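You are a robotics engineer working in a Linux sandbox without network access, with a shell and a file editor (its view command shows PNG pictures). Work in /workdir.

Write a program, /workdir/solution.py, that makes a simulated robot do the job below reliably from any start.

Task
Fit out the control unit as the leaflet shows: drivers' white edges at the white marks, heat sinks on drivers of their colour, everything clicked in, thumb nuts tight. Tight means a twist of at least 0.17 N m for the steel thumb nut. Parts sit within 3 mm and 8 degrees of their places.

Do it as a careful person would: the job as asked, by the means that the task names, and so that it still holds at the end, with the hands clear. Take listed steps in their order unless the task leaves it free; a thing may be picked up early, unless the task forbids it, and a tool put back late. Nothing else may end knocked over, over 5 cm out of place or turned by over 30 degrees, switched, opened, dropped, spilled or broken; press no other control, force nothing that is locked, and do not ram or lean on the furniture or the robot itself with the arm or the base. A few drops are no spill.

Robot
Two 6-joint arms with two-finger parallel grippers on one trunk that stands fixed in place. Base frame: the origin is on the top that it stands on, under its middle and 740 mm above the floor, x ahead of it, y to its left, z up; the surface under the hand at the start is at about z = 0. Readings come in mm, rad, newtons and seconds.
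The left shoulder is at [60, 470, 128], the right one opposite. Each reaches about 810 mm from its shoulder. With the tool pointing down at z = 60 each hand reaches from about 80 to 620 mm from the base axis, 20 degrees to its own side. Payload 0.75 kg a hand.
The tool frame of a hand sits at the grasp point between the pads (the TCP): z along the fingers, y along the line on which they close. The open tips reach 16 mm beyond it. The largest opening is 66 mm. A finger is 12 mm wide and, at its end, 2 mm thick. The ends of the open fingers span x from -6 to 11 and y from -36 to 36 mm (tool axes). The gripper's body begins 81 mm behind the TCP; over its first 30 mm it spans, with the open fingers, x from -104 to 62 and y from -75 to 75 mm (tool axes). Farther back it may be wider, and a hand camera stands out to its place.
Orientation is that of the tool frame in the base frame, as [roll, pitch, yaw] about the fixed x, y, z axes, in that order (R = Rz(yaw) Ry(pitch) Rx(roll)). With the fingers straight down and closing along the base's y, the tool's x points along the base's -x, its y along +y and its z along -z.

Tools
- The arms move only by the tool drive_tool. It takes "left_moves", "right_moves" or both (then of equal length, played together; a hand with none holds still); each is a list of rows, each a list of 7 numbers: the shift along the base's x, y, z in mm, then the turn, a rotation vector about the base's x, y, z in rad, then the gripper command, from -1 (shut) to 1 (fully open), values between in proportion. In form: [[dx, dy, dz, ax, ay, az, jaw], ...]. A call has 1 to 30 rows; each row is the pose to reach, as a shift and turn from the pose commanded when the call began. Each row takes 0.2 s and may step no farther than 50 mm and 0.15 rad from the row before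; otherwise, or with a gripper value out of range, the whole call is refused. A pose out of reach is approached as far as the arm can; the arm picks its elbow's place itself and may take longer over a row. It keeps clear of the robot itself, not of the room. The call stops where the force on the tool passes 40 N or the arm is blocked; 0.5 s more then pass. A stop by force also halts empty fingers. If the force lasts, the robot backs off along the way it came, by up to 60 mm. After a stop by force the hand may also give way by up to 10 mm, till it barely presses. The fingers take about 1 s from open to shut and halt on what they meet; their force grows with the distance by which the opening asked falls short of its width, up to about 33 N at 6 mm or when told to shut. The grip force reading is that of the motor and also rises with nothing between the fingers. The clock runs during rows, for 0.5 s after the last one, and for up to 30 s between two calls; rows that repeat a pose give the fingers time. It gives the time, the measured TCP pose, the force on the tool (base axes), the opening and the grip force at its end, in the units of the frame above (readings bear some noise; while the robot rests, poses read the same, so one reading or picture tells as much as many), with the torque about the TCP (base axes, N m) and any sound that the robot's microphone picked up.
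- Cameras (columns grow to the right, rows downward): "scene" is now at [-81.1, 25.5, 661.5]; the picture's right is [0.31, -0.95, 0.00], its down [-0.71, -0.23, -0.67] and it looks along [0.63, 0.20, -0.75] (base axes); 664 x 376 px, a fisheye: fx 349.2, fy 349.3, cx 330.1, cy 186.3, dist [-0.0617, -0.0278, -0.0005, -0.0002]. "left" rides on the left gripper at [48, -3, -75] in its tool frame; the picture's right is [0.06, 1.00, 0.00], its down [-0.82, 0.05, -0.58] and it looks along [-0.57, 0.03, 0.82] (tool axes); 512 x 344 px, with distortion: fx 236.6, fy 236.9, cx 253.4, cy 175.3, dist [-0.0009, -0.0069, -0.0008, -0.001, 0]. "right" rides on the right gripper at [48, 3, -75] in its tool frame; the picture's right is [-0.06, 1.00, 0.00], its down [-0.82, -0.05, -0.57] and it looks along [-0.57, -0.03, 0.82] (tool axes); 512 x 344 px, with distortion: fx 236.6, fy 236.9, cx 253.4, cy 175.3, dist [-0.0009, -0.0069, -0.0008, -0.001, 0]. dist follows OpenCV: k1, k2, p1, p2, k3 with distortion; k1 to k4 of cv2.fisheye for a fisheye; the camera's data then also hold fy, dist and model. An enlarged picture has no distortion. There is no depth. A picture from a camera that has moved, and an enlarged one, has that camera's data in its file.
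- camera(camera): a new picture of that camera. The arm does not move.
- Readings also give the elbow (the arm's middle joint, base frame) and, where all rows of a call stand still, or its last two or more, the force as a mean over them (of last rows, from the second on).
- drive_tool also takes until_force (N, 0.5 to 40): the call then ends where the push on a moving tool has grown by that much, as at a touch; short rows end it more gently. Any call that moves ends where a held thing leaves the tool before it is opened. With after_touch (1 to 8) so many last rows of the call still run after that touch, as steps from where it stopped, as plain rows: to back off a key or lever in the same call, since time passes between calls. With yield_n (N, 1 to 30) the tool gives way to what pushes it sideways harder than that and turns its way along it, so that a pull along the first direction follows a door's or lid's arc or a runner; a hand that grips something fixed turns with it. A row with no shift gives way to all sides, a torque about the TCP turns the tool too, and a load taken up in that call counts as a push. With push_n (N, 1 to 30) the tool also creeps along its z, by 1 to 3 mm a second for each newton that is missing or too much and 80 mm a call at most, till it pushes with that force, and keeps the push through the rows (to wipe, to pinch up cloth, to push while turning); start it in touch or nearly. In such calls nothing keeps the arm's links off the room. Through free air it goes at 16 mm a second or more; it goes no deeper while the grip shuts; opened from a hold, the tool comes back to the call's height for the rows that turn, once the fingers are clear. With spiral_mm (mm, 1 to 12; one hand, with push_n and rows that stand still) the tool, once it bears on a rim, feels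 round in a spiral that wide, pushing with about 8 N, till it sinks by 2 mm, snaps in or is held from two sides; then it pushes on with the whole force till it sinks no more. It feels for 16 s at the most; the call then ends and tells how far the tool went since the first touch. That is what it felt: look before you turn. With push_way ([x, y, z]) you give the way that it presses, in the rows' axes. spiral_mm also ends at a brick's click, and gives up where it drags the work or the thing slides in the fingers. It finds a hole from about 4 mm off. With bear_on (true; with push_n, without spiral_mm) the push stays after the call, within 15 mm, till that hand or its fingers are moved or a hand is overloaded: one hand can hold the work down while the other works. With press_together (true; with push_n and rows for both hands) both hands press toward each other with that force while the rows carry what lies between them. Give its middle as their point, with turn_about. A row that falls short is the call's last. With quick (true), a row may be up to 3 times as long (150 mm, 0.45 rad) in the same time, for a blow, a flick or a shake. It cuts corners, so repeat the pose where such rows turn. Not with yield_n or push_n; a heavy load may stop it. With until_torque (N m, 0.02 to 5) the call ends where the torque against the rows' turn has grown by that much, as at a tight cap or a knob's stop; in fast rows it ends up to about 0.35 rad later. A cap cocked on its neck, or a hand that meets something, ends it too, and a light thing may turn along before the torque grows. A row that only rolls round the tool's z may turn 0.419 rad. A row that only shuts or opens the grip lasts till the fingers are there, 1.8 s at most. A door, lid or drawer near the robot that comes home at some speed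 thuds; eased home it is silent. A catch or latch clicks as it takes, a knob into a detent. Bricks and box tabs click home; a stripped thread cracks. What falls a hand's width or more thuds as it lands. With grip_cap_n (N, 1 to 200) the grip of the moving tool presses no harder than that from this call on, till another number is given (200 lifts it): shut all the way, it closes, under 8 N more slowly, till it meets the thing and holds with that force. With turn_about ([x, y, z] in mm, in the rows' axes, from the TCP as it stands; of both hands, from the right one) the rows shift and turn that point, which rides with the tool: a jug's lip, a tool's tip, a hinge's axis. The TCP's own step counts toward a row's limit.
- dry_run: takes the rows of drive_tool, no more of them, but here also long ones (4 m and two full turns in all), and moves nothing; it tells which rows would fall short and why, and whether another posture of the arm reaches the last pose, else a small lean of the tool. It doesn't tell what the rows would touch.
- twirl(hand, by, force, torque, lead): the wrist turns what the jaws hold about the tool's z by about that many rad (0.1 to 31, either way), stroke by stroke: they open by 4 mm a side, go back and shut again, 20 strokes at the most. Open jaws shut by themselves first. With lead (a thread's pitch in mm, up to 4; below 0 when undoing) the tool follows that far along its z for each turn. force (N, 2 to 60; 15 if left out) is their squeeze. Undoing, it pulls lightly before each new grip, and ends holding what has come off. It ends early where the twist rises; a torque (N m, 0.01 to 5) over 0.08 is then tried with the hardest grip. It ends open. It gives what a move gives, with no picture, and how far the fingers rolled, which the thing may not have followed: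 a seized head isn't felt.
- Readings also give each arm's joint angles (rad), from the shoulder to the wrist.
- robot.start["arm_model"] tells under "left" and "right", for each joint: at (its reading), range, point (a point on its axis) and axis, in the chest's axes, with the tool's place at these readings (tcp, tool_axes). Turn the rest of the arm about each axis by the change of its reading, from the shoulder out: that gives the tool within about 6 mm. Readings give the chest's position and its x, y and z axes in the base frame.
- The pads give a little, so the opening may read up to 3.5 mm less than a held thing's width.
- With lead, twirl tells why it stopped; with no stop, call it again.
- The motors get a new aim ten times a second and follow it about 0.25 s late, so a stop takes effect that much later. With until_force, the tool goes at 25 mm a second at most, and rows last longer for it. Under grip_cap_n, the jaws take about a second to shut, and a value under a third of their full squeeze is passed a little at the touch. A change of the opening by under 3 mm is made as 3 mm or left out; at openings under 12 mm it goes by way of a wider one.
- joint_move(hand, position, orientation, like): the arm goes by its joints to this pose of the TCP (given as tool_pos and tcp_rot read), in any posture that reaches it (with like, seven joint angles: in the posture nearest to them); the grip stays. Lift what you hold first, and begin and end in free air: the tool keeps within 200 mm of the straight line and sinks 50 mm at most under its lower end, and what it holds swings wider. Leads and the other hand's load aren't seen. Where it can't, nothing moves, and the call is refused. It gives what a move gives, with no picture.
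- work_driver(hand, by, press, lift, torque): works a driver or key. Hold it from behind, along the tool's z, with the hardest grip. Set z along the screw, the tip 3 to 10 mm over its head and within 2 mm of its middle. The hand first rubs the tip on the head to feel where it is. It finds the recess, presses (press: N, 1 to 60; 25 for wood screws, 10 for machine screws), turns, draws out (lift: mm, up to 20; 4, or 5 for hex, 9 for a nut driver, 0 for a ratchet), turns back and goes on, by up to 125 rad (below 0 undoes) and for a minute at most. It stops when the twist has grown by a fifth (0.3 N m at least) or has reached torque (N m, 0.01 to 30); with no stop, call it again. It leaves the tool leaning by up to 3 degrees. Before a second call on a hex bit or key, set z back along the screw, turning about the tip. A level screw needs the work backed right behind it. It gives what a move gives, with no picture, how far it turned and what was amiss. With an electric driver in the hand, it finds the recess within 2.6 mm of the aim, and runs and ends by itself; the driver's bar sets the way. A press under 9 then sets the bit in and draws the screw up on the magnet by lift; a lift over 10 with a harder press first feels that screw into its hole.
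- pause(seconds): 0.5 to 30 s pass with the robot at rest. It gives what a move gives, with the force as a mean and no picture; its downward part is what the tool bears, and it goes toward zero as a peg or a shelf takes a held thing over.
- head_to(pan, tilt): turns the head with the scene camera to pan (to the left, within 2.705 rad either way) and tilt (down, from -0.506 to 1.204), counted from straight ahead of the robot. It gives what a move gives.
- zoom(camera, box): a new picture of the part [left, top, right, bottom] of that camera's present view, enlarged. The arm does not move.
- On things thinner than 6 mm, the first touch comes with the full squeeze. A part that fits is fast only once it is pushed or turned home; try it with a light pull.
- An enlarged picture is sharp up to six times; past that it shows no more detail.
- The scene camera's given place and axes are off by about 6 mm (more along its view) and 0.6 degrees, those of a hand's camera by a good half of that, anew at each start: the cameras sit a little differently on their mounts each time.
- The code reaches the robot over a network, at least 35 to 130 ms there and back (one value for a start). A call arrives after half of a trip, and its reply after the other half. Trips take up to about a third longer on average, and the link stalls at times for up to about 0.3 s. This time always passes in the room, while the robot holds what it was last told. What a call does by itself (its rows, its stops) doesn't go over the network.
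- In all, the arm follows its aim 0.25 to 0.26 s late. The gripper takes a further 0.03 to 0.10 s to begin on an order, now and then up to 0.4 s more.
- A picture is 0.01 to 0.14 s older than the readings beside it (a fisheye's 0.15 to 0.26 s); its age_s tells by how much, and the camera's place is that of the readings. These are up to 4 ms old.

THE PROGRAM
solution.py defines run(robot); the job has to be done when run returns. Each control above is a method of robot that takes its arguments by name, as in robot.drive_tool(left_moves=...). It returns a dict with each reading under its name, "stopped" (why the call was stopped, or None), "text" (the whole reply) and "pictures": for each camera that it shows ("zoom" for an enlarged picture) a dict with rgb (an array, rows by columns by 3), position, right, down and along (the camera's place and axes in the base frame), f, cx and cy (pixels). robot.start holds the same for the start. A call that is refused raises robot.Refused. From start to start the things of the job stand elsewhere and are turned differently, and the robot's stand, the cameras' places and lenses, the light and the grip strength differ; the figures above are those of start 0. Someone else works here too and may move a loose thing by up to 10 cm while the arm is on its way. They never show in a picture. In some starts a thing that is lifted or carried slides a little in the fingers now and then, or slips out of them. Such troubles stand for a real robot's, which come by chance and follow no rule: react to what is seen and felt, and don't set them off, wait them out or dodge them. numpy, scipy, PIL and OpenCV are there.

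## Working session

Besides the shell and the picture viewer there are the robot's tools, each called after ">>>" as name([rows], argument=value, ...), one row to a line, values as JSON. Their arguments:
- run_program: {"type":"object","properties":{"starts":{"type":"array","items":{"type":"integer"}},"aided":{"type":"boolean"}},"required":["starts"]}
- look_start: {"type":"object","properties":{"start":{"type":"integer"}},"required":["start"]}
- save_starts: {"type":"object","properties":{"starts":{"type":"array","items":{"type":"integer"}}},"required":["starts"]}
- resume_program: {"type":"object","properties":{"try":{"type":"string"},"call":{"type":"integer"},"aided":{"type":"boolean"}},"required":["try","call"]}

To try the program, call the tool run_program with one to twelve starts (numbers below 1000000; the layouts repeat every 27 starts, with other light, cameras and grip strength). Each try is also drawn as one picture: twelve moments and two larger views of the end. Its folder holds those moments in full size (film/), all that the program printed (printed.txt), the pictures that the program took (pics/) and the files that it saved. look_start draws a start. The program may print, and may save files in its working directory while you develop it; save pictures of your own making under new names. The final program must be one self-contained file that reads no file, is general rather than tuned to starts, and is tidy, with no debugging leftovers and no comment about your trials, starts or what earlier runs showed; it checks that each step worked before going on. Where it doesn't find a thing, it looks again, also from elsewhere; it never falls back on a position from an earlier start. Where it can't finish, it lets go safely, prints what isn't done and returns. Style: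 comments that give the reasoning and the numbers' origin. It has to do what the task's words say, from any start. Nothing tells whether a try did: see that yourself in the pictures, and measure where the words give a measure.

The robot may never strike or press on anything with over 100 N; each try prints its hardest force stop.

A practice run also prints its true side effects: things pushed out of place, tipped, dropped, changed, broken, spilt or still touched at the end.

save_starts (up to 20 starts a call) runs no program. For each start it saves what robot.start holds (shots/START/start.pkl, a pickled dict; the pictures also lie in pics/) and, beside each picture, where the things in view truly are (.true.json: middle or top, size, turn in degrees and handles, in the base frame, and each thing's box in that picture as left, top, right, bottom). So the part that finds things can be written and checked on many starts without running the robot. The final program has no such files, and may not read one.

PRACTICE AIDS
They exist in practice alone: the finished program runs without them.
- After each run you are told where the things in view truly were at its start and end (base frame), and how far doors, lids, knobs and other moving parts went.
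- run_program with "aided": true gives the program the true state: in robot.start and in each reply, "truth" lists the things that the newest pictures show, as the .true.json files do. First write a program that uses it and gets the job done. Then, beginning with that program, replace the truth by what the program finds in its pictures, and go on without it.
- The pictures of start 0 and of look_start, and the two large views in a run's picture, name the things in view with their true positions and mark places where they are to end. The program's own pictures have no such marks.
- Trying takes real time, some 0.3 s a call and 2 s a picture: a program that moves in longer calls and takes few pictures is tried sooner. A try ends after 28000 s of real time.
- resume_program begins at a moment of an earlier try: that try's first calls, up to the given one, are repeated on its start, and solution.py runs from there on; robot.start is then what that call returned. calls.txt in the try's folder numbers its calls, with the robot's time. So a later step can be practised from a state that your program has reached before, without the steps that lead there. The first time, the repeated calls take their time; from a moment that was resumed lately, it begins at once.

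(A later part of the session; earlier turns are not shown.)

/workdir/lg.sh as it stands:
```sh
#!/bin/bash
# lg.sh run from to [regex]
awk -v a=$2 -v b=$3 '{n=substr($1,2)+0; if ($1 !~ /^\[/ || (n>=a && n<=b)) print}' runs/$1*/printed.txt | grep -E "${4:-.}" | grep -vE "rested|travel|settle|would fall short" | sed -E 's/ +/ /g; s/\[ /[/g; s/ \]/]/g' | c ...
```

```bash
cd /workdir; W=120 ./lg.sh 058_start11 1040 1200 '^\[' | grep -vE "trim|before|rack|miss" | cut -c1-110 | head -64; python3 - <<'EOF'
import pickle,numpy as np
np.set_printoptions(precision=2,suppress=True,linewidth=150)
for s,c in ((11,1187),(17,1067),(28,1284),(35,1496)):
    print(s,[l.strip()[:140] for l in open(f'/workdir/runs/058_start{s}/printed.txt') if l.startswith(f'[{c}]') or l.startswith(f'[{c-1}]')][-3:])
    for m in pickle.load(open(f'/workdir/runs/058_start{s}/dev.pkl','rb'))['moves']:
        if c-2<=m[0]<=c+3: print('  ',m[0],m[1],m[2],m[3])
EOF
```

```text
[1040] held nut 0.57 241 [-0.01 0.01 -1.78 -0. -0. -0.]
[1044] PLAN steel nut 3 left 1 0.0 3.48 left 0.0 0.03
[1051] see steel nut 2 0.82 0.61 [144.94 -0.39 6.31] moved [-0.14 0.96 -0.21] tilt 0.03
[1055] see steel nut 1 0.75 0.61 [144.9 -0.7 6.17] moved [-0.04 -0.3 -0.13] tilt 0.03
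[1061] at part [-0.1 0.04 -0.81 0.34 -0.54 -0.05] [0.2, -0.4, 2.7]
[1062] shut 23.0 26.7 [-0.05 0.13 -0.13 0.41 -0.45 -0.05]
[1067] held nut 0.36 250 [0. -0.06 0.18 0. 0. -0.]
[1073] unit 0.59 279 [0.27 -0.13 0.14 0.21 0.06 -0.28] z -0.24
[1073] held nut 0.4 243 [0.01 -0.01 -0.86 0. 0. -0.]
[1079] unit 0.63 291 [-0.25 -0.04 -0.31 0.04 -0.04 0.04] z -0.55
[1079] held nut 0.38 243 [0.01 -0.01 -0.8 0. 0. -0.]
[1081] unit 0.6 297 [0.18 0.36 0.03 -0.01 -0.01 -0.12] z -0.52
[1081] held nut 0.39 243 [0.01 -0.02 -0.78 0. 0. -0.]
[1084] height [0.93 4. 5.8 1.45 0.83 0.39] [-5.7, 6.5, 0.5]
[1085] height [0.78 4.04 5.67 1.41 0.99 0.4] [-7.2, 9.5, 1.9]
[1089] height [1.31 0.22 5.57 0.38 1.2 0.55] [-6.3, 7.8, 0.8]
[1090] height [1.13 0.22 5.59 0.4 1.08 0.55] [-8.2, 9.4, 1.7]
[1091] height [6.81 -3.12 -4.43 0.34 -0.62 0.56] [-7.5, 13.1, 1.1]
[1098] height [1.26 -0.57 6.76 0.66 2.13 0.76] [2.3, -1.5, 2.9]
[1099] height [1.84 0.28 0.13 0.85 1.76 0.79] [-6.8, 8.6, -1.8]
[1102] stroke 1.19 [4.79 3.26] 2.2 23.0
[1108] STOPPED drive_tool stopped in row 2 (left hand): the held thing left the tool; the commanded pose is no
[1108] TROUBLE stopped in row 2 (left hand): the held thing left the tool; the commanded pose is now the measu
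[1116] unit 0.61 390 [-0.55 -3.98 0.34 -0.01 -0.02 -1.41] z -0.19
[1116] nut height 0.12 [-0. -0.03 6.83 0. 0. 0.]
[1116] TROUBLE the steel nut is not on its stud
[1135] survey black fan 0.91 0.32 [425.81 -438.08 9.65]
[1135] survey steel nut 0.88 0.5 [459.51 67.03 7.79]
[1135] PLAN steel nut 3 left 1 0.0 5.85 left 0.0 0.14
[1141] see steel nut 2 0.85 0.58 [460.22 66.99 6.91] moved [0.71 -0.04 -0.87] tilt 0.02
[1145] see steel nut 1 0.75 0.51 [459.83 67.03 6.48] moved [-0.39 0.04 -0.43] tilt 0.06
[1147] at part [0.13 -0.29 0.58 -0.44 0.13 0.03] [2.1, -2.6, 2.5]
[1148] shut 23.0 25.7 [-0.89 -0.65 2.47 -0.2 -0.44 0.04]
[1152] STOPPED drive_tool stopped in row 7 (left hand): the held thing left the tool; the commanded pose is no
[1152] TROUBLE the steel nut has slipped out of the left hand
[1171] survey black fan 0.9 0.32 [425.78 -438.05 9.72]
[1171] survey steel nut 0.88 0.49 [459.77 66.68 7.75]
[1171] PLAN steel nut 2 left 0 20.96 28.73 left 20.96 26.46
[1176] see steel nut 2 0.82 0.59 [460.25 65.55 10.94] moved [0.48 -1.13 3.2] tilt 0.02
[1180] see steel nut 1 0.76 0.58 [462.4 63.44 12.49] moved [2.14 -2.11 1.54] tilt 0.03
[1184] see steel nut 1 0.67 0.56 [462.46 63.15 10.98] moved [0.07 -0.29 -1.5] tilt 0.07
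[1187] TROUBLE the left arm has fallen short
[1190] PLAN steel nut 3 left 0 0.0 4.65 left 0.0 0.14
[1195] see steel nut 2 0.72 0.66 [460.82 66.71 7.35] moved [-1.64 3.56 -3.64] tilt 0.05
[1198] see steel nut 1 0.68 0.61 [460.3 66.33 5.97] moved [-0.52 -0.38 -1.38] tilt 0.05
11 ['[1186]       rested [   1.39  126.3  -244.83   -4.67  124.87  -16.09] 8 [  -0.7   139.99 -300.95    0.69  152.47   -8.01]', '[1186]     settle [-11.68  10.62  -9.22] [ 1.63  1.63 -0.4 ]', '[1187] TROUBLE the left arm has fallen short']
   1185 left [-0.76  1.2   0.24 -0.07  1.85 -0.49] [-0.77  1.11  0.41 -0.07  1.76 -0.48]
   1186 left [-0.76  1.2   0.24 -0.07  1.85 -0.49] [-0.77  1.05  0.49 -0.06  1.72 -0.47]
   1188 left [-0.76  0.96  0.71 -0.06  1.61 -0.47] [-0.76  0.96  0.71 -0.06  1.6  -0.47]
   1189 left [-0.76  1.02  0.54 -0.06  1.74 -0.48] [-0.76  1.01  0.51 -0.06  1.76 -0.48]
   1190 right [ 0.01 -0.42  1.88  0.04  1.66  0.01] [ 0.01 -0.42  1.88  0.04  1.66  0.01]
17 ['[1066]   travel left 1 19 25.68', "[1067] TEXT ['t of reach, approached as far as the arm can: row 1 (row 1: the arm is stretched; short by 7.0 mm and 0.0 rad)']", '[1067] TROUBLE the left arm has fallen short']
   1066 left [-1.25  0.93  0.5   0.1   1.69  1.87] [-1.24  0.91  0.51  0.1   1.68  1.87]
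   1068 left [-1.25  1.02  0.24  0.1   1.85  1.88] [-1.25  1.03  0.2   0.11  1.87  1.89]
   1069 left [-1.25  0.86  0.41  0.1   1.83  1.87] [-1.25  0.89  0.42  0.1   1.81  1.88]
   1070 right [ 0.   -0.38  1.85  0.04  1.69 -1.5 ] [ 0.   -0.38  1.85  0.04  1.69 -1.5 ]
28 ['[1283]   travel left 1 18 20.41', "[1284] TEXT ['reach, approached as far as the arm can: row 14 (row 14: the arm is stretched; short by 24.0 mm and 0.052 rad)']", '[1284] TROUBLE the left arm has fallen short']
   1282 left [-1.38  0.51  1.42 -0.    1.24 -2.43] [-1.38  0.54  1.41 -0.01  1.25 -2.43]
   1285 right [ 0.   -0.4   1.86 -0.06  1.73 -2.77] [ 0.   -0.4   1.86 -0.06  1.73 -2.77]
   1286 left [-1.05  0.95  0.27 -0.01  1.94 -2.52] [-1.05  0.96  0.26 -0.01  1.94 -2.52]
   1287 left [-1.05  0.82  0.38 -0.01  1.95 -2.52] [-1.05  0.88  0.34 -0.01  1.97 -2.52]
35 ["[1496] TEXT ['f reach, approached as far as the arm can: row 15 (row 15: the arm is stretched; short by 4.0 mm and 0.07 rad)']", '[1496] TROUBLE the right arm has fallen short']
   1497 left [-0.01 -0.39  1.87 -0.06  1.69 -1.41] [-0.01 -0.39  1.87 -0.06  1.69 -1.41]
   1498 right [ 1.32  0.99  0.26 -0.02  1.83 -1.54] [ 1.32  0.99  0.28 -0.02  1.82 -1.54]
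   1499 right [ 1.32  0.87  0.36 -0.02  1.84 -1.54] [ 1.32  0.89  0.4  -0.02  1.81 -1.54]
```

```bash
cd /workdir && python3 - <<'EOF'
import re,glob,numpy as np
n=lambda s:[float(x) for x in re.findall(r'-?\d+\.?\d*',s)]
for f in sorted(glob.glob('runs/058_*/printed.txt')):
    cur=None; out=''; last=None; held=''
    for l in open(f).read().split('\n'):
        w=l.split()
        if not l.startswith('[') or len(w)<2: continue
        if w[1]=='PLAN': cur=w[3]
        if cur not in('nut','bridge','fan'): continue
        a=n(l)
        if w[1]=='held' and w[2]=='nut': held=f'h{a[1]:.2f},{a[5]:.1f}'
        if w[1]=='height':
            if not out: out=f'{f.split("/")[1][9:]:>2} {cur[:2]} [{int(a[0])}] {held if cur=="nut" else ""}'
            out+=(' |' if last and a[0]-last>2 else '')+f' {a[3]:.1f}'+('*' if np.hypot(a[1],a[2])>2.6 else ''); last=a[0]
        elif out and w[1]=='stroke': out+=f' s{a[1]:.0f}' if out.count(' s')<2 else 's'
        elif out and w[1]=='twists': out+=' T%.2f'%max(a[1:-1])
        elif out and w[1]=='nut': out+=f' <{a[4]:.1f}>'
        elif out and w[1] in('TROUBLE','CHECKPOINT'):
            if cur=='nut' or '|' in out or w[1]=='TROUBLE': print(out[:150],'T!' if w[1]=='TROUBLE' else '')
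            out=''; last=None
EOF
```

```text
10 nu [1159] h0.57,5.4 11.2* 11.2* | 10.3 10.3 8.0 s6 s4ssssss T0.37 <0.1> 
10 nu [1255] h0.63,-0.5 9.4* 9.4* | 7.8 6.4 s10 s9ssssss T0.29 <1.5> 
11 nu [937] h0.62,1.2 7.4* 7.3* | 6.5 4.4 s6 s6ssssss T0.29 <0.9> 
11 nu [1084] h0.39,-0.8 5.8* 5.7* | 5.6 5.6 -4.4* | 6.8 0.1 s1 T!
11 nu [1249] h0.60,-0.0 9.2* 9.1* | 8.6 5.6 s6 s8ssssss T0.26 <0.8> 
12 nu [1754] h0.62,0.3 9.6* 9.6* | 6.5 6.5 s9 s3ssssss T0.30 <1.4> 
12 nu [1884] h0.60,4.6 10.8* 10.8* | 10.4 10.4 7.3 s5 s3ssssss T0.23 <0.5> 
13 nu [1075] h0.71,0.5 10.3* 10.3* | 6.9 6.9 s9 T0.56 <6.6> <5.1> <4.8> s6ssssss T0.34 <-0.2> 
13 nu [1202] h0.71,-2.0 9.6* 9.6* | 8.0 6.3 s11 s5ssssss T0.24 <0.9> 
14 nu [1029] h0.58,4.1 11.9* 11.9* | 11.7 11.7 7.5 s5 s5ssssss T0.23 <0.8> <-0.1> <-0.1> T0.31 <0.1> 
14 nu [1156] h0.67,-2.0 8.8* 8.8* | 5.7 5.7 s10 s2ssssss T0.25 <1.4> 
15 nu [1210] h0.62,0.8 8.2* 8.2* | 6.6 5.2 s7 s3ss T0.42 <2.6> <3.5> <2.9>ssss T0.23 <0.2> <0.7> <0.7> T0.26 <0.1> 
15 nu [1403] h0.67,-0.9 9.6* 9.6* | 6.5 6.5 s10 s6ssssss T0.33 <0.7> 
16 nu [1277] h0.69,1.5 11.1* 11.1* | 9.9 7.7 s8 s6ssssss T0.38 <1.5> 
16 nu [1392] h0.62,3.1 10.3* 10.3* | 7.0 7.0 s7 s5ssssss T0.30 <1.0> 
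17 nu [1168] h0.64,-2.7 10.3* 10.3* | 7.1 7.1 s11 s7ssssss T0.23 <0.9> 
17 nu [1268] h0.65,-4.6 7.5* 7.5* | 6.1 4.3 s12 s6ssssss T0.27 <1.5> 
18 nu [1070] h0.61,2.3 10.0* 10.0* | 7.2 7.2 s7 s5ssssss T0.30 <0.3> 
18 nu [1199] h0.61,-1.1 8.6* 8.6* | 5.7 5.7 s9 s8ssssss T0.29 <0.7> 
19 nu [1310] h0.71,-3.0 8.7* 8.7* | 5.6 5.6 s12 s6ssssss T0.30 <0.4> 
19 nu [1408] h0.60,-1.0 10.7* 7.5* | 4.3 4.3 s8 <5.2> <6.8> <6.6> s1sssssss T0.24 <1.3> 
28 nu [1299] h0.63,-3.7 8.2* 8.0* | 4.8 4.8 s11 s3ssssss T0.26 <1.2> 
28 nu [1409] h0.66,-4.9 10.2* 10.2* | 8.1 8.1 s14 s5ssssss T0.29 <1.0> 
35 nu [1587] h0.69,-2.6 9.7* 9.7* | 8.5 7.3 s8 s7ssssss T0.24 <0.7> 
35 nu [1719] h0.72,-1.9 8.6* 8.6* | 5.7 5.7 s10 s4ssssss T0.25 <0.6> 
```

```bash
cd /workdir && cat dev/sub.py && sed -n 100,172p src/30_models.py
```

```text
def sub(f,a,b,n=1):
    import glob
    f=glob.glob(f'/workdir/src/{f}*')[0] if f.isdigit() else f
    s=open(f).read(); assert s.count(a)>=1,(f,a); assert n==0 or s.count(a)==1,('many',f,a); open(f,'w').write(s.replace(a,b))
FUSE_RACK = rack(237, [(x, 9, 22, 12.5, (0,), 2.5) for x in (-99.5, -61, -22.5)] + [(17.5, 16, 28, 11.5, (-3.2, 3.2), 2.5)]
                 + [(x, 14, 25, 13.5, (0,), 8.5) for x in (61, 102.5)])
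# The leaflet is an A3 board that leans back by 30 degrees; its origin is the middle of its foot. Its ends are found
# less surely than its foot, so it is taken to be 15 mm longer at each.
LEAFLET = Shape([Solid([(x, y, z) for y in (-225, 225) for x, z in ((0, 0), (150, 257), (200, 0))], 'white')], 6)
ARM_BASE = Shape([disc(0, 0, 220, (0, 22), 'case', 12), disc(0, 0, 150, (0, 190), 'case', 12), box((-220, 0), 130, (0, 90), 'case')], 8)
HEAD_POST = Shape([disc(5, 0, 110, (0, 12), 'steel', 12),
                   Solid([(x, y, z) for y in (-40, 40) for x, z in ((-40, 0), (45, 0), (-120, 400), (-40, 400))], 'case')], 8)
LYING = ry(np.pi / 2)


class Part:
    """A part of the job. seat is its place in the unit's frame; T is where it is, None while that is unknown."""

    def __init__(self, kind, colour, solids, seat, turns=2, lying=False):
        self.kind, self.colour, self.name = kind, colour, f'{colour} {kind}'
        self.shape, self.seat, self.lying = Shape(solids(colour), 1.0 if kind == 'bridge' else 0.5), seat, lying
        self.paints = [colour] + ['brass'] * (kind == 'relay')     # on a rack as white as it is, its pins give it away
        self.turns = turns      # so many turns about its z leave it looking the same
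        self.T = None
        self.seated = self.clicked = self.fitted = False        # it was left in its seat; it snapped; it was checked there
        self.hints, self.missed = [], []            # places where it may be, and where it was looked for in vain
        self.failures = collections.Counter()       # by arm and grasp
        # At this height above its seat it first meets something: with its pins, or on the studs or the lugs.
        self.rim = {'bridge': STUD_TOP - POST_TOP, 'nut': STUD_TOP - POST_TOP - BRIDGE_TOP, 'fan': 4.2}.get(kind, -self.shape.low[2])

    def misses(self, place):
        return sum(norm((place - missed)[:2]) < 20 for missed in self.missed)

    def twins(self, T):
        return [T @ pose(rz(2 * np.pi * k / self.turns)) for k in range(self.turns)]

    def turned_like(self, T, like):
        """The same thing as at T, described by the pose that is nearest to like."""
        M = T[:3, :3].T @ like[:3, :3]
        angle, period = np.arctan2(M[1, 0] - M[0, 1], M[0, 0] + M[1, 1]), 2 * np.pi / self.turns
        return T @ pose(rz(angle if self.kind == 'nut' else period * round(angle / period)))

    def resting(self, R, spot):
        """Its pose when it is turned by R and rests on the level of that spot, with its middle over it."""
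        middle = R @ self.shape.middle
        return pose(R, (spot[0] - middle[0], spot[1] - middle[1], spot[2] - (self.shape.corners @ R[2]).min()))

    def usual_poses(self, spot):
        yaws = np.arange(0, 360 / (1 if self.lying else self.turns), 6 if self.kind == 'bridge' else 15) * DEG
        return [self.resting(rz(yaw) @ (LYING if self.lying else np.eye(3)), spot) for yaw in yaws]

    def any_poses(self, spot):
        """Rotations some 25 degrees apart."""
        ups = [(0, 0), (np.pi, 0)] + [(lean * DEG, a) for lean, n in ((25, 6), (55, 10), (90, 12), (135, 8))
                                      for a in np.arange(0, 2 * np.pi / self.turns - 0.01, 2 * np.pi / n)]
        return [self.resting(rz(yaw) @ ry(lean) @ rz(a), spot) for lean, a in ups for yaw in np.arange(0, 360, 24) * DEG]


def spot_under(place, unit_pose):
    """The spot on the table, or on the unit's board, under a place."""
    on_unit = (np.abs(carry(inv(unit_pose), place)[:2]) < UNIT.high[:2]).all()
    return np.array([place[0], place[1], PCB_TOP * on_unit])


def parts_in_order():
    """The leaflet's steps 2 to 9."""
    on_driver, on_bridge = SOCKET_TOP['driver'] + CHIP_TOP, POST_TOP + BRIDGE_TOP
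    return [
        *(Part('driver', c, driver_solids, shift(x, BACK_ROW, SOCKET_TOP['driver']), 1) for c, x in DRIVER_X.items()),
        *(Part('sink', c, sink_solids, shift(x, BACK_ROW + CHIP_Y, on_driver)) for c, x in DRIVER_X.items()),
        *(Part('fuse', c, fuse_solids, shift(x, FRONT_ROW, SOCKET_TOP['fuse']), lying=True) for c, x in FUSE_X.items()),
        Part('relay', 'white', relay_solids, shift(RELAY_X, FRONT_ROW, SOCKET_TOP['relay']), lying=True),
        *(Part('block', c, block_solids, shift(x, FRONT_ROW, SOCKET_TOP['block']), lying=True) for c, x in BLOCK_X.items()),
        Part('bridge', 'orange', bridge_solids, shift(0, BACK_ROW, POST_TOP)),
        *(Part('nut', 'steel', nut_solids, shift(side * POST_X, BACK_ROW, on_bridge), 12) for side in SIDES),
        Part('fan', 'black', fan_solids, shift(0, BACK_ROW, on_bridge), 4)]
```

```bash
cd /workdir; wc -l src/*; cat src/50_arm.py
```

```text
    88 src/10_maths.py
   120 src/20_solids.py
   208 src/30_models.py
   174 src/40_vision.py
   150 src/45_search.py
   362 src/50_arm.py
   158 src/55_survey.py
   205 src/60_room.py
   184 src/65_grasps.py
   604 src/70_skills.py
   110 src/90_job.py
  2363 total

# ------------------------------------------------------------------ the arms
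# The links are those of robot.start['arm_model']: waist, shoulder, elbow and a wrist whose three axes meet.

SHOULDER = {'left': np.array([59.7, 470, 128.1]), 'right': np.array([59.7, -470, 128.1])}
JOINT_SIGNS = {'left': np.array([-1, 1, 1, -1, 1, -1]), 'right': np.ones(6)}
UPPER_ARM, FOREARM, HAND, ELBOW_BEND = 305.94, 300.0, 200.0, 0.1974
# The joints' ranges less a margin; the elbow and the wrist also stay away from their straight positions.
LOWEST = np.array([-2.9, -1.7, 0.34, -2.9, 0.35, -2.9])
HIGHEST = np.array([2.9, 1.17, 2.95, 2.9, 2.1, 2.9])
# On the way it may use a part of that margin.
ENDS = LOWEST - [0.1, 0.08, 0.1, 0.1, 0.2, 0.1], HIGHEST + [0.1, 0.03, 0.12, 0.1, 0.07, 0.1]
# A joint sticks until its aim has moved by up to this much (rad), as seen in sweeps back and forth.
STICKING = np.array([0.012, 0.055, 0.028, 0.022, 0.018, 0.014])
# By so much the places scatter where it comes to rest on the same move.
SCATTER = np.array([0.002, 0.005, 0.007, 0.003, 0.005, 0.003])
# The joints' stiffness in N mm per rad.
SPRINGS = np.array([43, 265, 227, 10.4, 37, 10.4]) * 1e3
# Swung to and fro by these angles, a wrist joint ends within 2 mrad of its aim; else it moves in jumps of 5 to 12.
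SHAKE = np.array([18, -14, 11, -9, 7, -5, 3, 0, 0]) / 1000
SHOULDER_JOINT, ROLL_JOINT = np.eye(6)[[1, 5]]
REACH = 604.0
DOWN = np.diag([-1.0, 1.0, -1.0])


def forward(side, q):
    upper, fore = rz(q[0]) @ ry(q[1] + ELBOW_BEND), rz(q[0]) @ ry(q[1] + q[2])
    R = fore @ rz(q[3]) @ ry(q[4]) @ rz(q[5])
    return pose(R, SHOULDER[side] + UPPER_ARM * upper[:, 2] + FOREARM * fore[:, 2] + HAND * R[:, 2])


def inverse(side, T):
    """Joint angles with the elbow up; for a pose that is too far, those of the arm stretched toward it."""
    wrist = T[:3, 3] - HAND * T[:3, 2] - SHOULDER[side]
    bend = np.arccos(np.clip((wrist @ wrist - UPPER_ARM ** 2 - FOREARM ** 2) / (2 * UPPER_ARM * FOREARM), -1, 1))
    waist, elbow = np.arctan2(wrist[1], wrist[0]), bend + ELBOW_BEND
    shoulder = (np.arctan2(np.hypot(*wrist[:2]), wrist[2]) - ELBOW_BEND
                - np.arctan2(FOREARM * np.sin(bend), UPPER_ARM + FOREARM * np.cos(bend)))
    M = (rz(waist) @ ry(shoulder + elbow)).T @ T[:3, :3]
    return np.array([waist, shoulder, elbow, np.arctan2(M[1, 2], M[0, 2]), np.arccos(np.clip(M[2, 2], -1, 1)),
                     np.arctan2(M[2, 1], -M[2, 0])])


def droop(q):
    """How far the motors must aim beyond the joints to bear the arm's weight (fitted to rests in 32 postures)."""
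    fore = ry(q[1] + q[2])
    wrist = fore @ rz(q[3])
    pull = np.cross(UP, (wrist @ ry(q[4]))[:, 2])
    shoulder = 2.8 - 20 * np.sin(q[1] + ELBOW_BEND) - 17.6 * np.sin(q[1] + q[2]) - 3 * pull[1]
    return np.array([0, shoulder, -4.7, -8.4 * pull @ fore[:, 2], -4 * pull @ wrist[:, 1], 0]) / 1000


def friction(q):
    """How far each joint trails its aim for its friction, which at the shoulder grows with the load."""
    return np.array([2.3, 8.3 - 460 * droop(q)[1], 7.7, 2.5, 4.0, 2.4]) / 1000


def slack(q):
    """How far the tightest joint is from the end of its usable range."""
    return float(np.minimum(q - LOWEST, HIGHEST - q).min())


def picture_pose(picture):
    U, _, V = np.linalg.svd(np.array([picture['right'], picture['down'], picture['along']]).T)
    return pose(U @ V, picture['position'])


def swung(T, target, way, point):
    """The tool's pose T, turned about way like the target and swung about the wrist till that point of it lies on the
    line that runs along way through its place at the target. A millimetre leans it by just a quarter of a degree."""
    wrist, turn = carry(T, (0, 0, -HAND)), rotvec(target @ inv(T)) @ way
    lever = carry(T, point) - wrist
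    miss = carry(target, point) - carry(T, point) - turn * np.cross(way, lever)
    return shift(*wrist) @ pose(rotation(turn * way + np.cross(way, miss) / (lever @ way))) @ shift(*-wrist) @ T


class Trouble(Exception):
    """A step did not come out as it should."""


class Stopped(Trouble):
    """The robot ended a move early."""


class Lost(Trouble):
    """A thing is not where it was thought to be."""


class Link:
    """The robot's controls and its newest readings."""

    def __init__(self, robot):
        self.robot, self.angles, self.sounds = robot, {}, []
        self.take(robot.start)

    def take(self, reply):
        self.last = reply
        self.sounds += [reply['heard']] if reply.get('heard') else []
        for side in SHOULDER:
            q = np.array(reply[f'{side}_joint angles'])[[0, 1, 3, 4, 5, 6]] * JOINT_SIGNS[side]
            # The place of the TCP is read more finely than the joints' angles that it comes from.
            change = wrap(inverse(side, pose(forward(side, q)[:3, :3], reply[f'{side}_tool_pos'])) - q)
            self.angles[side] = q + change * (np.abs(change).max() < 0.03)
        return reply

    def snapped(self, since):
        return any('snap' in sound or 'click' in sound for sound in self.sounds[since:])

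    def do(self, control, **arguments):
        return self.take(getattr(self.robot, control)(**arguments))

    def zoom(self, camera, box):
        return self.robot.zoom(camera=camera, box=[round(float(b), 1) for b in box])['pictures']['zoom']


class Arm:
    """One arm. Poses are the true ones of its fingers: the readings, corrected by the calibration."""

    def __init__(self, link, side, lens):
        self.link, self.side, self.lens = link, side, lens
        self.base, self.offsets, self.flange = EYE, np.zeros(6), EYE
        self.sights = []                        # joint angles, the unit's pose in the tool frame, and its true pose
        self.mount = self.eye = inv(forward(side, self.q)) @ picture_pose(lens)     # the camera as told, and as it is
        self.tint = View(lens, EYE).tint
        self.aim, self.jaw = self.q, 1.0
        self.lead = np.zeros(6)                 # the way that each joint has turned last
        self.rests = 0                          # how often it has rested since the robot last shifted its aim
        self.bias = np.zeros(6)                 # what its friction has lately needed beyond the usual
        self.held = self.grasp = None           # the part between the fingers
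        self.taken = self.grip = None           # its pose in the tool frame: when it was taken, and when last seen

    def reading(self, name):
        return self.link.last[f'{self.side}_{name}']

    @property
    def q(self):
        return self.link.angles[self.side]

    @property
    def opening(self):
        return self.reading('gripper_width')

    @property
    def T(self):
        return self.place(self.q)

    def place(self, q):
        return self.base @ forward(self.side, q + self.offsets) @ self.flange

    def solve(self, T):
        q = inverse(self.side, inv(self.base) @ T @ inv(self.flange)) - self.offsets
        return np.r_[q[:5], wrap(q[5])]

    def within_reach(self, T):
        """The pose T, drawn level toward the shoulder by as much as it lies out of reach."""
        wrist = carry(inv(self.base) @ T @ inv(self.flange), (0, 0, -HAND)) - SHOULDER[self.side]
        excess = norm(wrist[:2]) - np.sqrt(max(REACH ** 2 - wrist[2] ** 2, 0))
        return shift(*(-max(excess, 0) * unit(wrist[:2]))) @ T

    def calibrate(self):
        """Fits the place of its base, its joints' offsets and its flange to the sights."""
        spreads = np.array([8, 8, 3, 0.01, 0.01, 0.02] + [0.05] * 6 + [1, 1, 1.5, 0.003, 0.003, 0.003])
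        foot, weights, x = shift(*SHOULDER[self.side][:2]), np.ones(len(self.sights)), np.zeros(18)

        def misses(x):
            base, self.offsets, flange = (x * spreads).reshape(3, 6)
            self.base, self.flange = foot @ step(base) @ inv(foot), step(flange)
            return np.array([gap(true, self.place(q) @ seen) for q, seen, true in self.sights]) / [0.3, 0.3, 0.3, 0.002, 0.002, 0.0012]

        for _ in range(3):
            x = least_squares(lambda x: np.r_[x, (misses(x) * weights[:, None]).ravel()], x, method='lm', ftol=1e-4, diff_step=None).x
            weights = 1 / np.sqrt(1 + (misses(x) ** 2).mean(1) / 2)
        log('  calibrate', np.sqrt((misses(x) ** 2).mean(0)), (x * spreads / np.r_[1, 1, 1, [DEG] * 9, 1, 1, 1, [DEG] * 3]))

    def hold(self, part, grasp, grip):
        """Notes a part between the fingers, which centre it and line it up with their pads."""
        closing, grip = grip[:3, grasp.axis], grip.copy()
        if part.kind != 'nut':
            grip[:3, :3] = rotation(np.cross(closing, [0, np.sign(closing[1]), 0])) @ grip[:3, :3]
        grip[1, 3] -= carry(grip, part.shape.middle)[1]
        self.held, self.grasp, self.taken, self.grip, part.T = part, grasp, grip, grip, None

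    def bodies(self):
        """What of the hand hides things from its camera."""
        return [(fingers(round(self.opening * 2) / 2), self.T)] + ([(self.held.shape, self.T @ self.grip)] if self.held else [])

    def look(self, points, margin=0.0):
        """An enlarged picture that shows these points with so many mm round them."""
        lens, X = self.lens, carry(inv(self.T @ self.eye), np.atleast_2d(points))
        depth = np.maximum(X[:, 2:], 30)
        at, pad = lens['f'] * X[:, :2] / depth + [lens['cx'], lens['cy']], lens['f'] * margin / depth
        size = np.array(lens['rgb'].shape[1::-1], float)
        low, high = np.clip((at - pad).min(0), 0, size), np.clip((at + pad).max(0), 0, size)
        # The shapes are true to about 0.2 mm: more than 6 pixels a mm would only show their faults.
        half = size / 2 * np.clip(max(((high - low) / size).max(), lens['f'] / depth.min() / 6), 1 / 6, 1)
        middle = np.clip((low + high) / 2, half, size - half)
        return View(self.link.zoom(self.side, [*(middle - half), *(middle + half)]), self.T @ self.eye, self.tint)

    def rows(self, aims):
        A, *rest = (forward(self.side, q + droop(q) + self.bias) for q in (self.aim, *aims))
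        rows, turn = [], np.zeros(3)
        for B in rest:
            # Past half a turn the rotation vector goes on growing rather than flipping over.
            w = rotvec(B[:3, :3] @ A[:3, :3].T)
            turn = min(w, w - 2 * np.pi * unit(w), key=lambda v: norm(v - turn))
            rows.append([*map(float, B[:3, 3] - A[:3, 3]), *map(float, turn), self.jaw])
        return {f'{self.side}_moves': rows}

    def allowed(self, T, spare):
        """The robot keeps the hand well away from the arm's own base, and only it knows just how far."""
        inward = SHOULDER[self.side][:2] - carry(T, TIP)[:2]
        if norm(inward) > 215:
            return True
        way = np.linspace(self.aim, self.solve(shift(*-60 * unit(inward), 130) @ T), 9)[1:]
        way = [*way, self.solve(shift(*spare * unit(inward)) @ T)]
        short = self.link.robot.dry_run(**self.rows(way)).get(f'{self.side} hand would fall short', '')
        return str(len(way)) not in short.split('(')[0]

    def follow(self, aims, **options):
        """Moves the aim through these joint angles, a row each, or more where a step is too long."""
        path, aims = [], np.clip(aims, *ENDS)
        for start, end in zip([self.aim, *aims], aims):
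            n = 1
            while True:
                poses = [forward(self.side, start + (end - start) * k / n) for k in range(n + 1)]
                steps = np.array([gap(A, B) for A, B in zip(poses, poses[1:])])
                turn = 0.135 if np.abs(end - start)[:5].max() > 1e-9 else 0.3        # a mere roll may be faster
                if np.linalg.norm(steps[:, :3], axis=1).max() < 44 and np.linalg.norm(steps[:, 3:], axis=1).max() < turn:
                    break
                n += 1 + n // 4
            path += [start + (end - start) * k / n for k in range(1, n + 1)]
            self.lead = np.clip(self.lead + (end - start) / friction(end), -1, 1)
        # 20 rows turn by less than half a turn, so that their rotation vectors stay unambiguous.
        for first in range(0, len(path), 20):
            reply = self.link.do('drive_tool', **self.rows(path[first:first + 20]), **options)
            self.aim = path[first:first + 20][-1]
            behind = np.abs(self.aim - self.q).max()
            short = 'short by' in reply['text'] or behind > 0.4
            if short or reply['stopped'] or 'now the measured one' in reply['text'] or 'push_n' in options:
                self.aim, self.lead, self.rests, self.bias = self.q, np.zeros(6), 0, np.zeros(6)
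            self.check(reply)
            if short and behind > 0.1:
                raise Stopped(f'the {self.side} arm has fallen short')
        return reply

    def check(self, reply):
        # The thinnest part, a fuse, keeps the fingers more than 3 mm apart.
        if self.held and self.jaw == -1 and (self.opening < 1.5 or 'left the tool' in (reply['stopped'] or '')):
            part, self.held = self.held, None
            part.hints = [carry(self.T @ self.grip, part.shape.middle)]
            raise Trouble(f'the {part.name} has slipped out of the {self.side} hand')
        if reply['stopped']:
            raise Stopped(reply['stopped'])

    def rested(self):
        """Rows count from the robot's own aim, which stops and falling short shift unseen. At rest in free air
        the joints tell where it is, but for where they happen to stick: so it is the mean of all the rests that
        counts, and what is left of each is put down to friction."""
        error, self.rests = self.aim - self.q - self.lead * friction(self.q), self.rests + 1
        change = error - np.clip(0.6 * error, -SCATTER, SCATTER)
        log('      rested', error * 1000, self.rests, self.bias * 1000)
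        self.aim, self.bias = self.aim - change, (self.bias + change) * (1 - 1 / self.rests)

    def relax(self):
        """Ends any push or pull, and stays where it is."""
        self.follow([self.q] * 2)
        self.lead = np.zeros(6)

    def open_to(self, width, **options):
        self.jaw = float(np.clip(width / 33 - 1, -1, 1))
        return self.follow([self.aim] * 2, **options)

    def roll_to(self, angle, **options):
        return self.follow([np.r_[self.aim[:5], angle]], **options)

    def come_in(self, target, way, back=25.0):
        """Arrives at the target along the direction way, from so many mm back, with every joint last moved as it
        moves on that way. Then the joints' friction holds the hand off its aim by the same amount each time,
        and the hand goes straight on when the aim does."""
        goal = self.solve(target)
        start, before = (goal + wrap(self.solve(self.within_reach(shift(*-way * d) @ target)) - goal) for d in (back, 6))
        turning = np.where(goal - before < -1e-3, -1, 1)
        aim = goal + turning * friction(goal)
        wound = aim - turning * np.maximum(turning * (goal - start), 1.3 * STICKING)
        self.follow([aim + start - goal, wound, wound, *(wound + (aim - wound) * k for k in (0.4, 0.7, 0.9, 1, 1, 1))])
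        self.rested()

    def settle(self, target, way):
        """Comes in until the wrist can do the rest."""
        for _ in range(3):
            self.come_in(target, way)
            miss = carry(self.T, TIP) - carry(target, TIP)
            log('    settle', miss, rotvec(self.T @ inv(target)) / DEG)
            if norm(np.cross(miss, way)) < 2.0 and norm(miss) < 4.0 and norm(gap(self.T, target)[3:]) < 1.0 * DEG:
                break

    def steer(self, target, way, point, advance):
        """Goes on along way by so many mm, and onto the target's line."""
        start = swung(self.T, target, way, point)
        self.glide([shift(*way * d) @ start for d in np.linspace(0, advance, int(advance / 4) + 2)[1:]])

    def trim(self, target, way, point, reach, fine=0.35, drop=0.0):
        """Swings a point of the tool onto the target's line, till no wrist joint puts it off by more than fine mm,
        nor what reaches so far out from the tool's axis. With drop, this is to hold after a dip by that much."""
        level = carry(self.T, point)[2] - drop
        for _ in range(5):
            q = self.dipped(self.q, point, level if drop else None)
            change = wrap(self.solve(swung(self.place(q), target, way, point)) - q)
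            wrong = np.abs(change) * [0, 0, 0, HAND * np.sin(q[4]), HAND, reach] > fine
            log('    trim', change[3:] * 1000)
            if not wrong.any():
                break
            aim = np.where(wrong, self.q + change, self.aim)
            self.follow([aim + wrong * angle for angle in SHAKE])
            self.aim, self.lead = aim + 0.6 * wrong * (self.q - aim), self.lead * ~wrong

    def dipped(self, q, point, level):
        """The joint angles q with the shoulder turned till that point of the tool is at that level."""
        for _ in range(3 if level is not None else 0):
            here, on = (carry(self.place(q + SHOULDER_JOINT * angle), point)[2] for angle in (0, 1e-3))
            q = q + SHOULDER_JOINT * 1e-3 * (level - here) / (on - here)
        return q

    def dip(self, point, drop, force, others=None):
        """Lowers a point of the tool by drop mm, and on till it bears with that force or a few mm more. Only the
        shoulder turns, and the others aim nearer to where they are: they stay stuck, so the way is a known arc without their jumps."""
        at, rising = carry(self.T, point), drop < 0 and not force
        lead, ease = SHOULDER_JOINT * (-1 if rising else 1), np.inf if rising else 0.6 * friction(self.q)
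        others = self.aim + np.clip(self.q - self.aim, -ease, ease) if others is None else others
        aim = self.dipped(self.q, point, at[2] - drop) + lead * (friction(self.q) + self.leaning(-UP * force, at))
        start, aim = (np.where(SHOULDER_JOINT, shoulder, others) for shoulder in (self.aim, aim))
        self.follow([*np.linspace(start, aim, int(abs(drop) / 3) + 3)[1:], aim])
        self.lead = lead

    def rock(self, point, force):
        """Presses down with that point of the tool, while the wrist pushes it round in a circle and twists it to and
        fro. Sideways it takes some 0.3 of the push to move a pin down a funnel; more would slide the unit."""
        at, ramp = carry(self.T, point), (0.5, 1, 1, 1, 1, 1, 1, 1, 0.7, 0.3)
        pressing = self.q + SHOULDER_JOINT * friction(self.q) + self.leaning(-UP * force, at)
        self.follow([pressing] + [pressing + share * (self.leaning(0.3 * force * rz(1.05 * k)[:, 0], at) + ROLL_JOINT * 0.02 * np.sin(1.7 * k))
                                  for k, share in enumerate(ramp)] + [pressing])

    def leaning(self, force, point):
        """By how much the aim must go beyond the joints for that point of the hand to press with that force (N)."""
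        local = carry(inv(self.T), point)
        slopes = np.array([carry(self.place(self.q + 1e-4 * axis), local) - point for axis in np.eye(6)]) / 1e-4
        return slopes @ force / SPRINGS

    def glide(self, poses, **options):
        """Goes on from where the hand is through these poses. A joint that turns back is first given its slack."""
        q, lead, half, aims = self.q, self.lead, friction(self.q), []
        sag = self.aim - q - lead * half
        for T in poses:
            new = q + wrap(self.solve(self.within_reach(T)) - q)
            turned = np.where(np.abs(new - q) > 0.0012, np.sign(new - q), lead)
            if (turned * lead < 0).any():
                aims.append(q + sag + turned * half)
            q, lead = new, turned
            aims.append(q + sag + lead * half)
        reply = self.follow([*aims, aims[-1]], **options)
        self.lead = lead
        return reply
```

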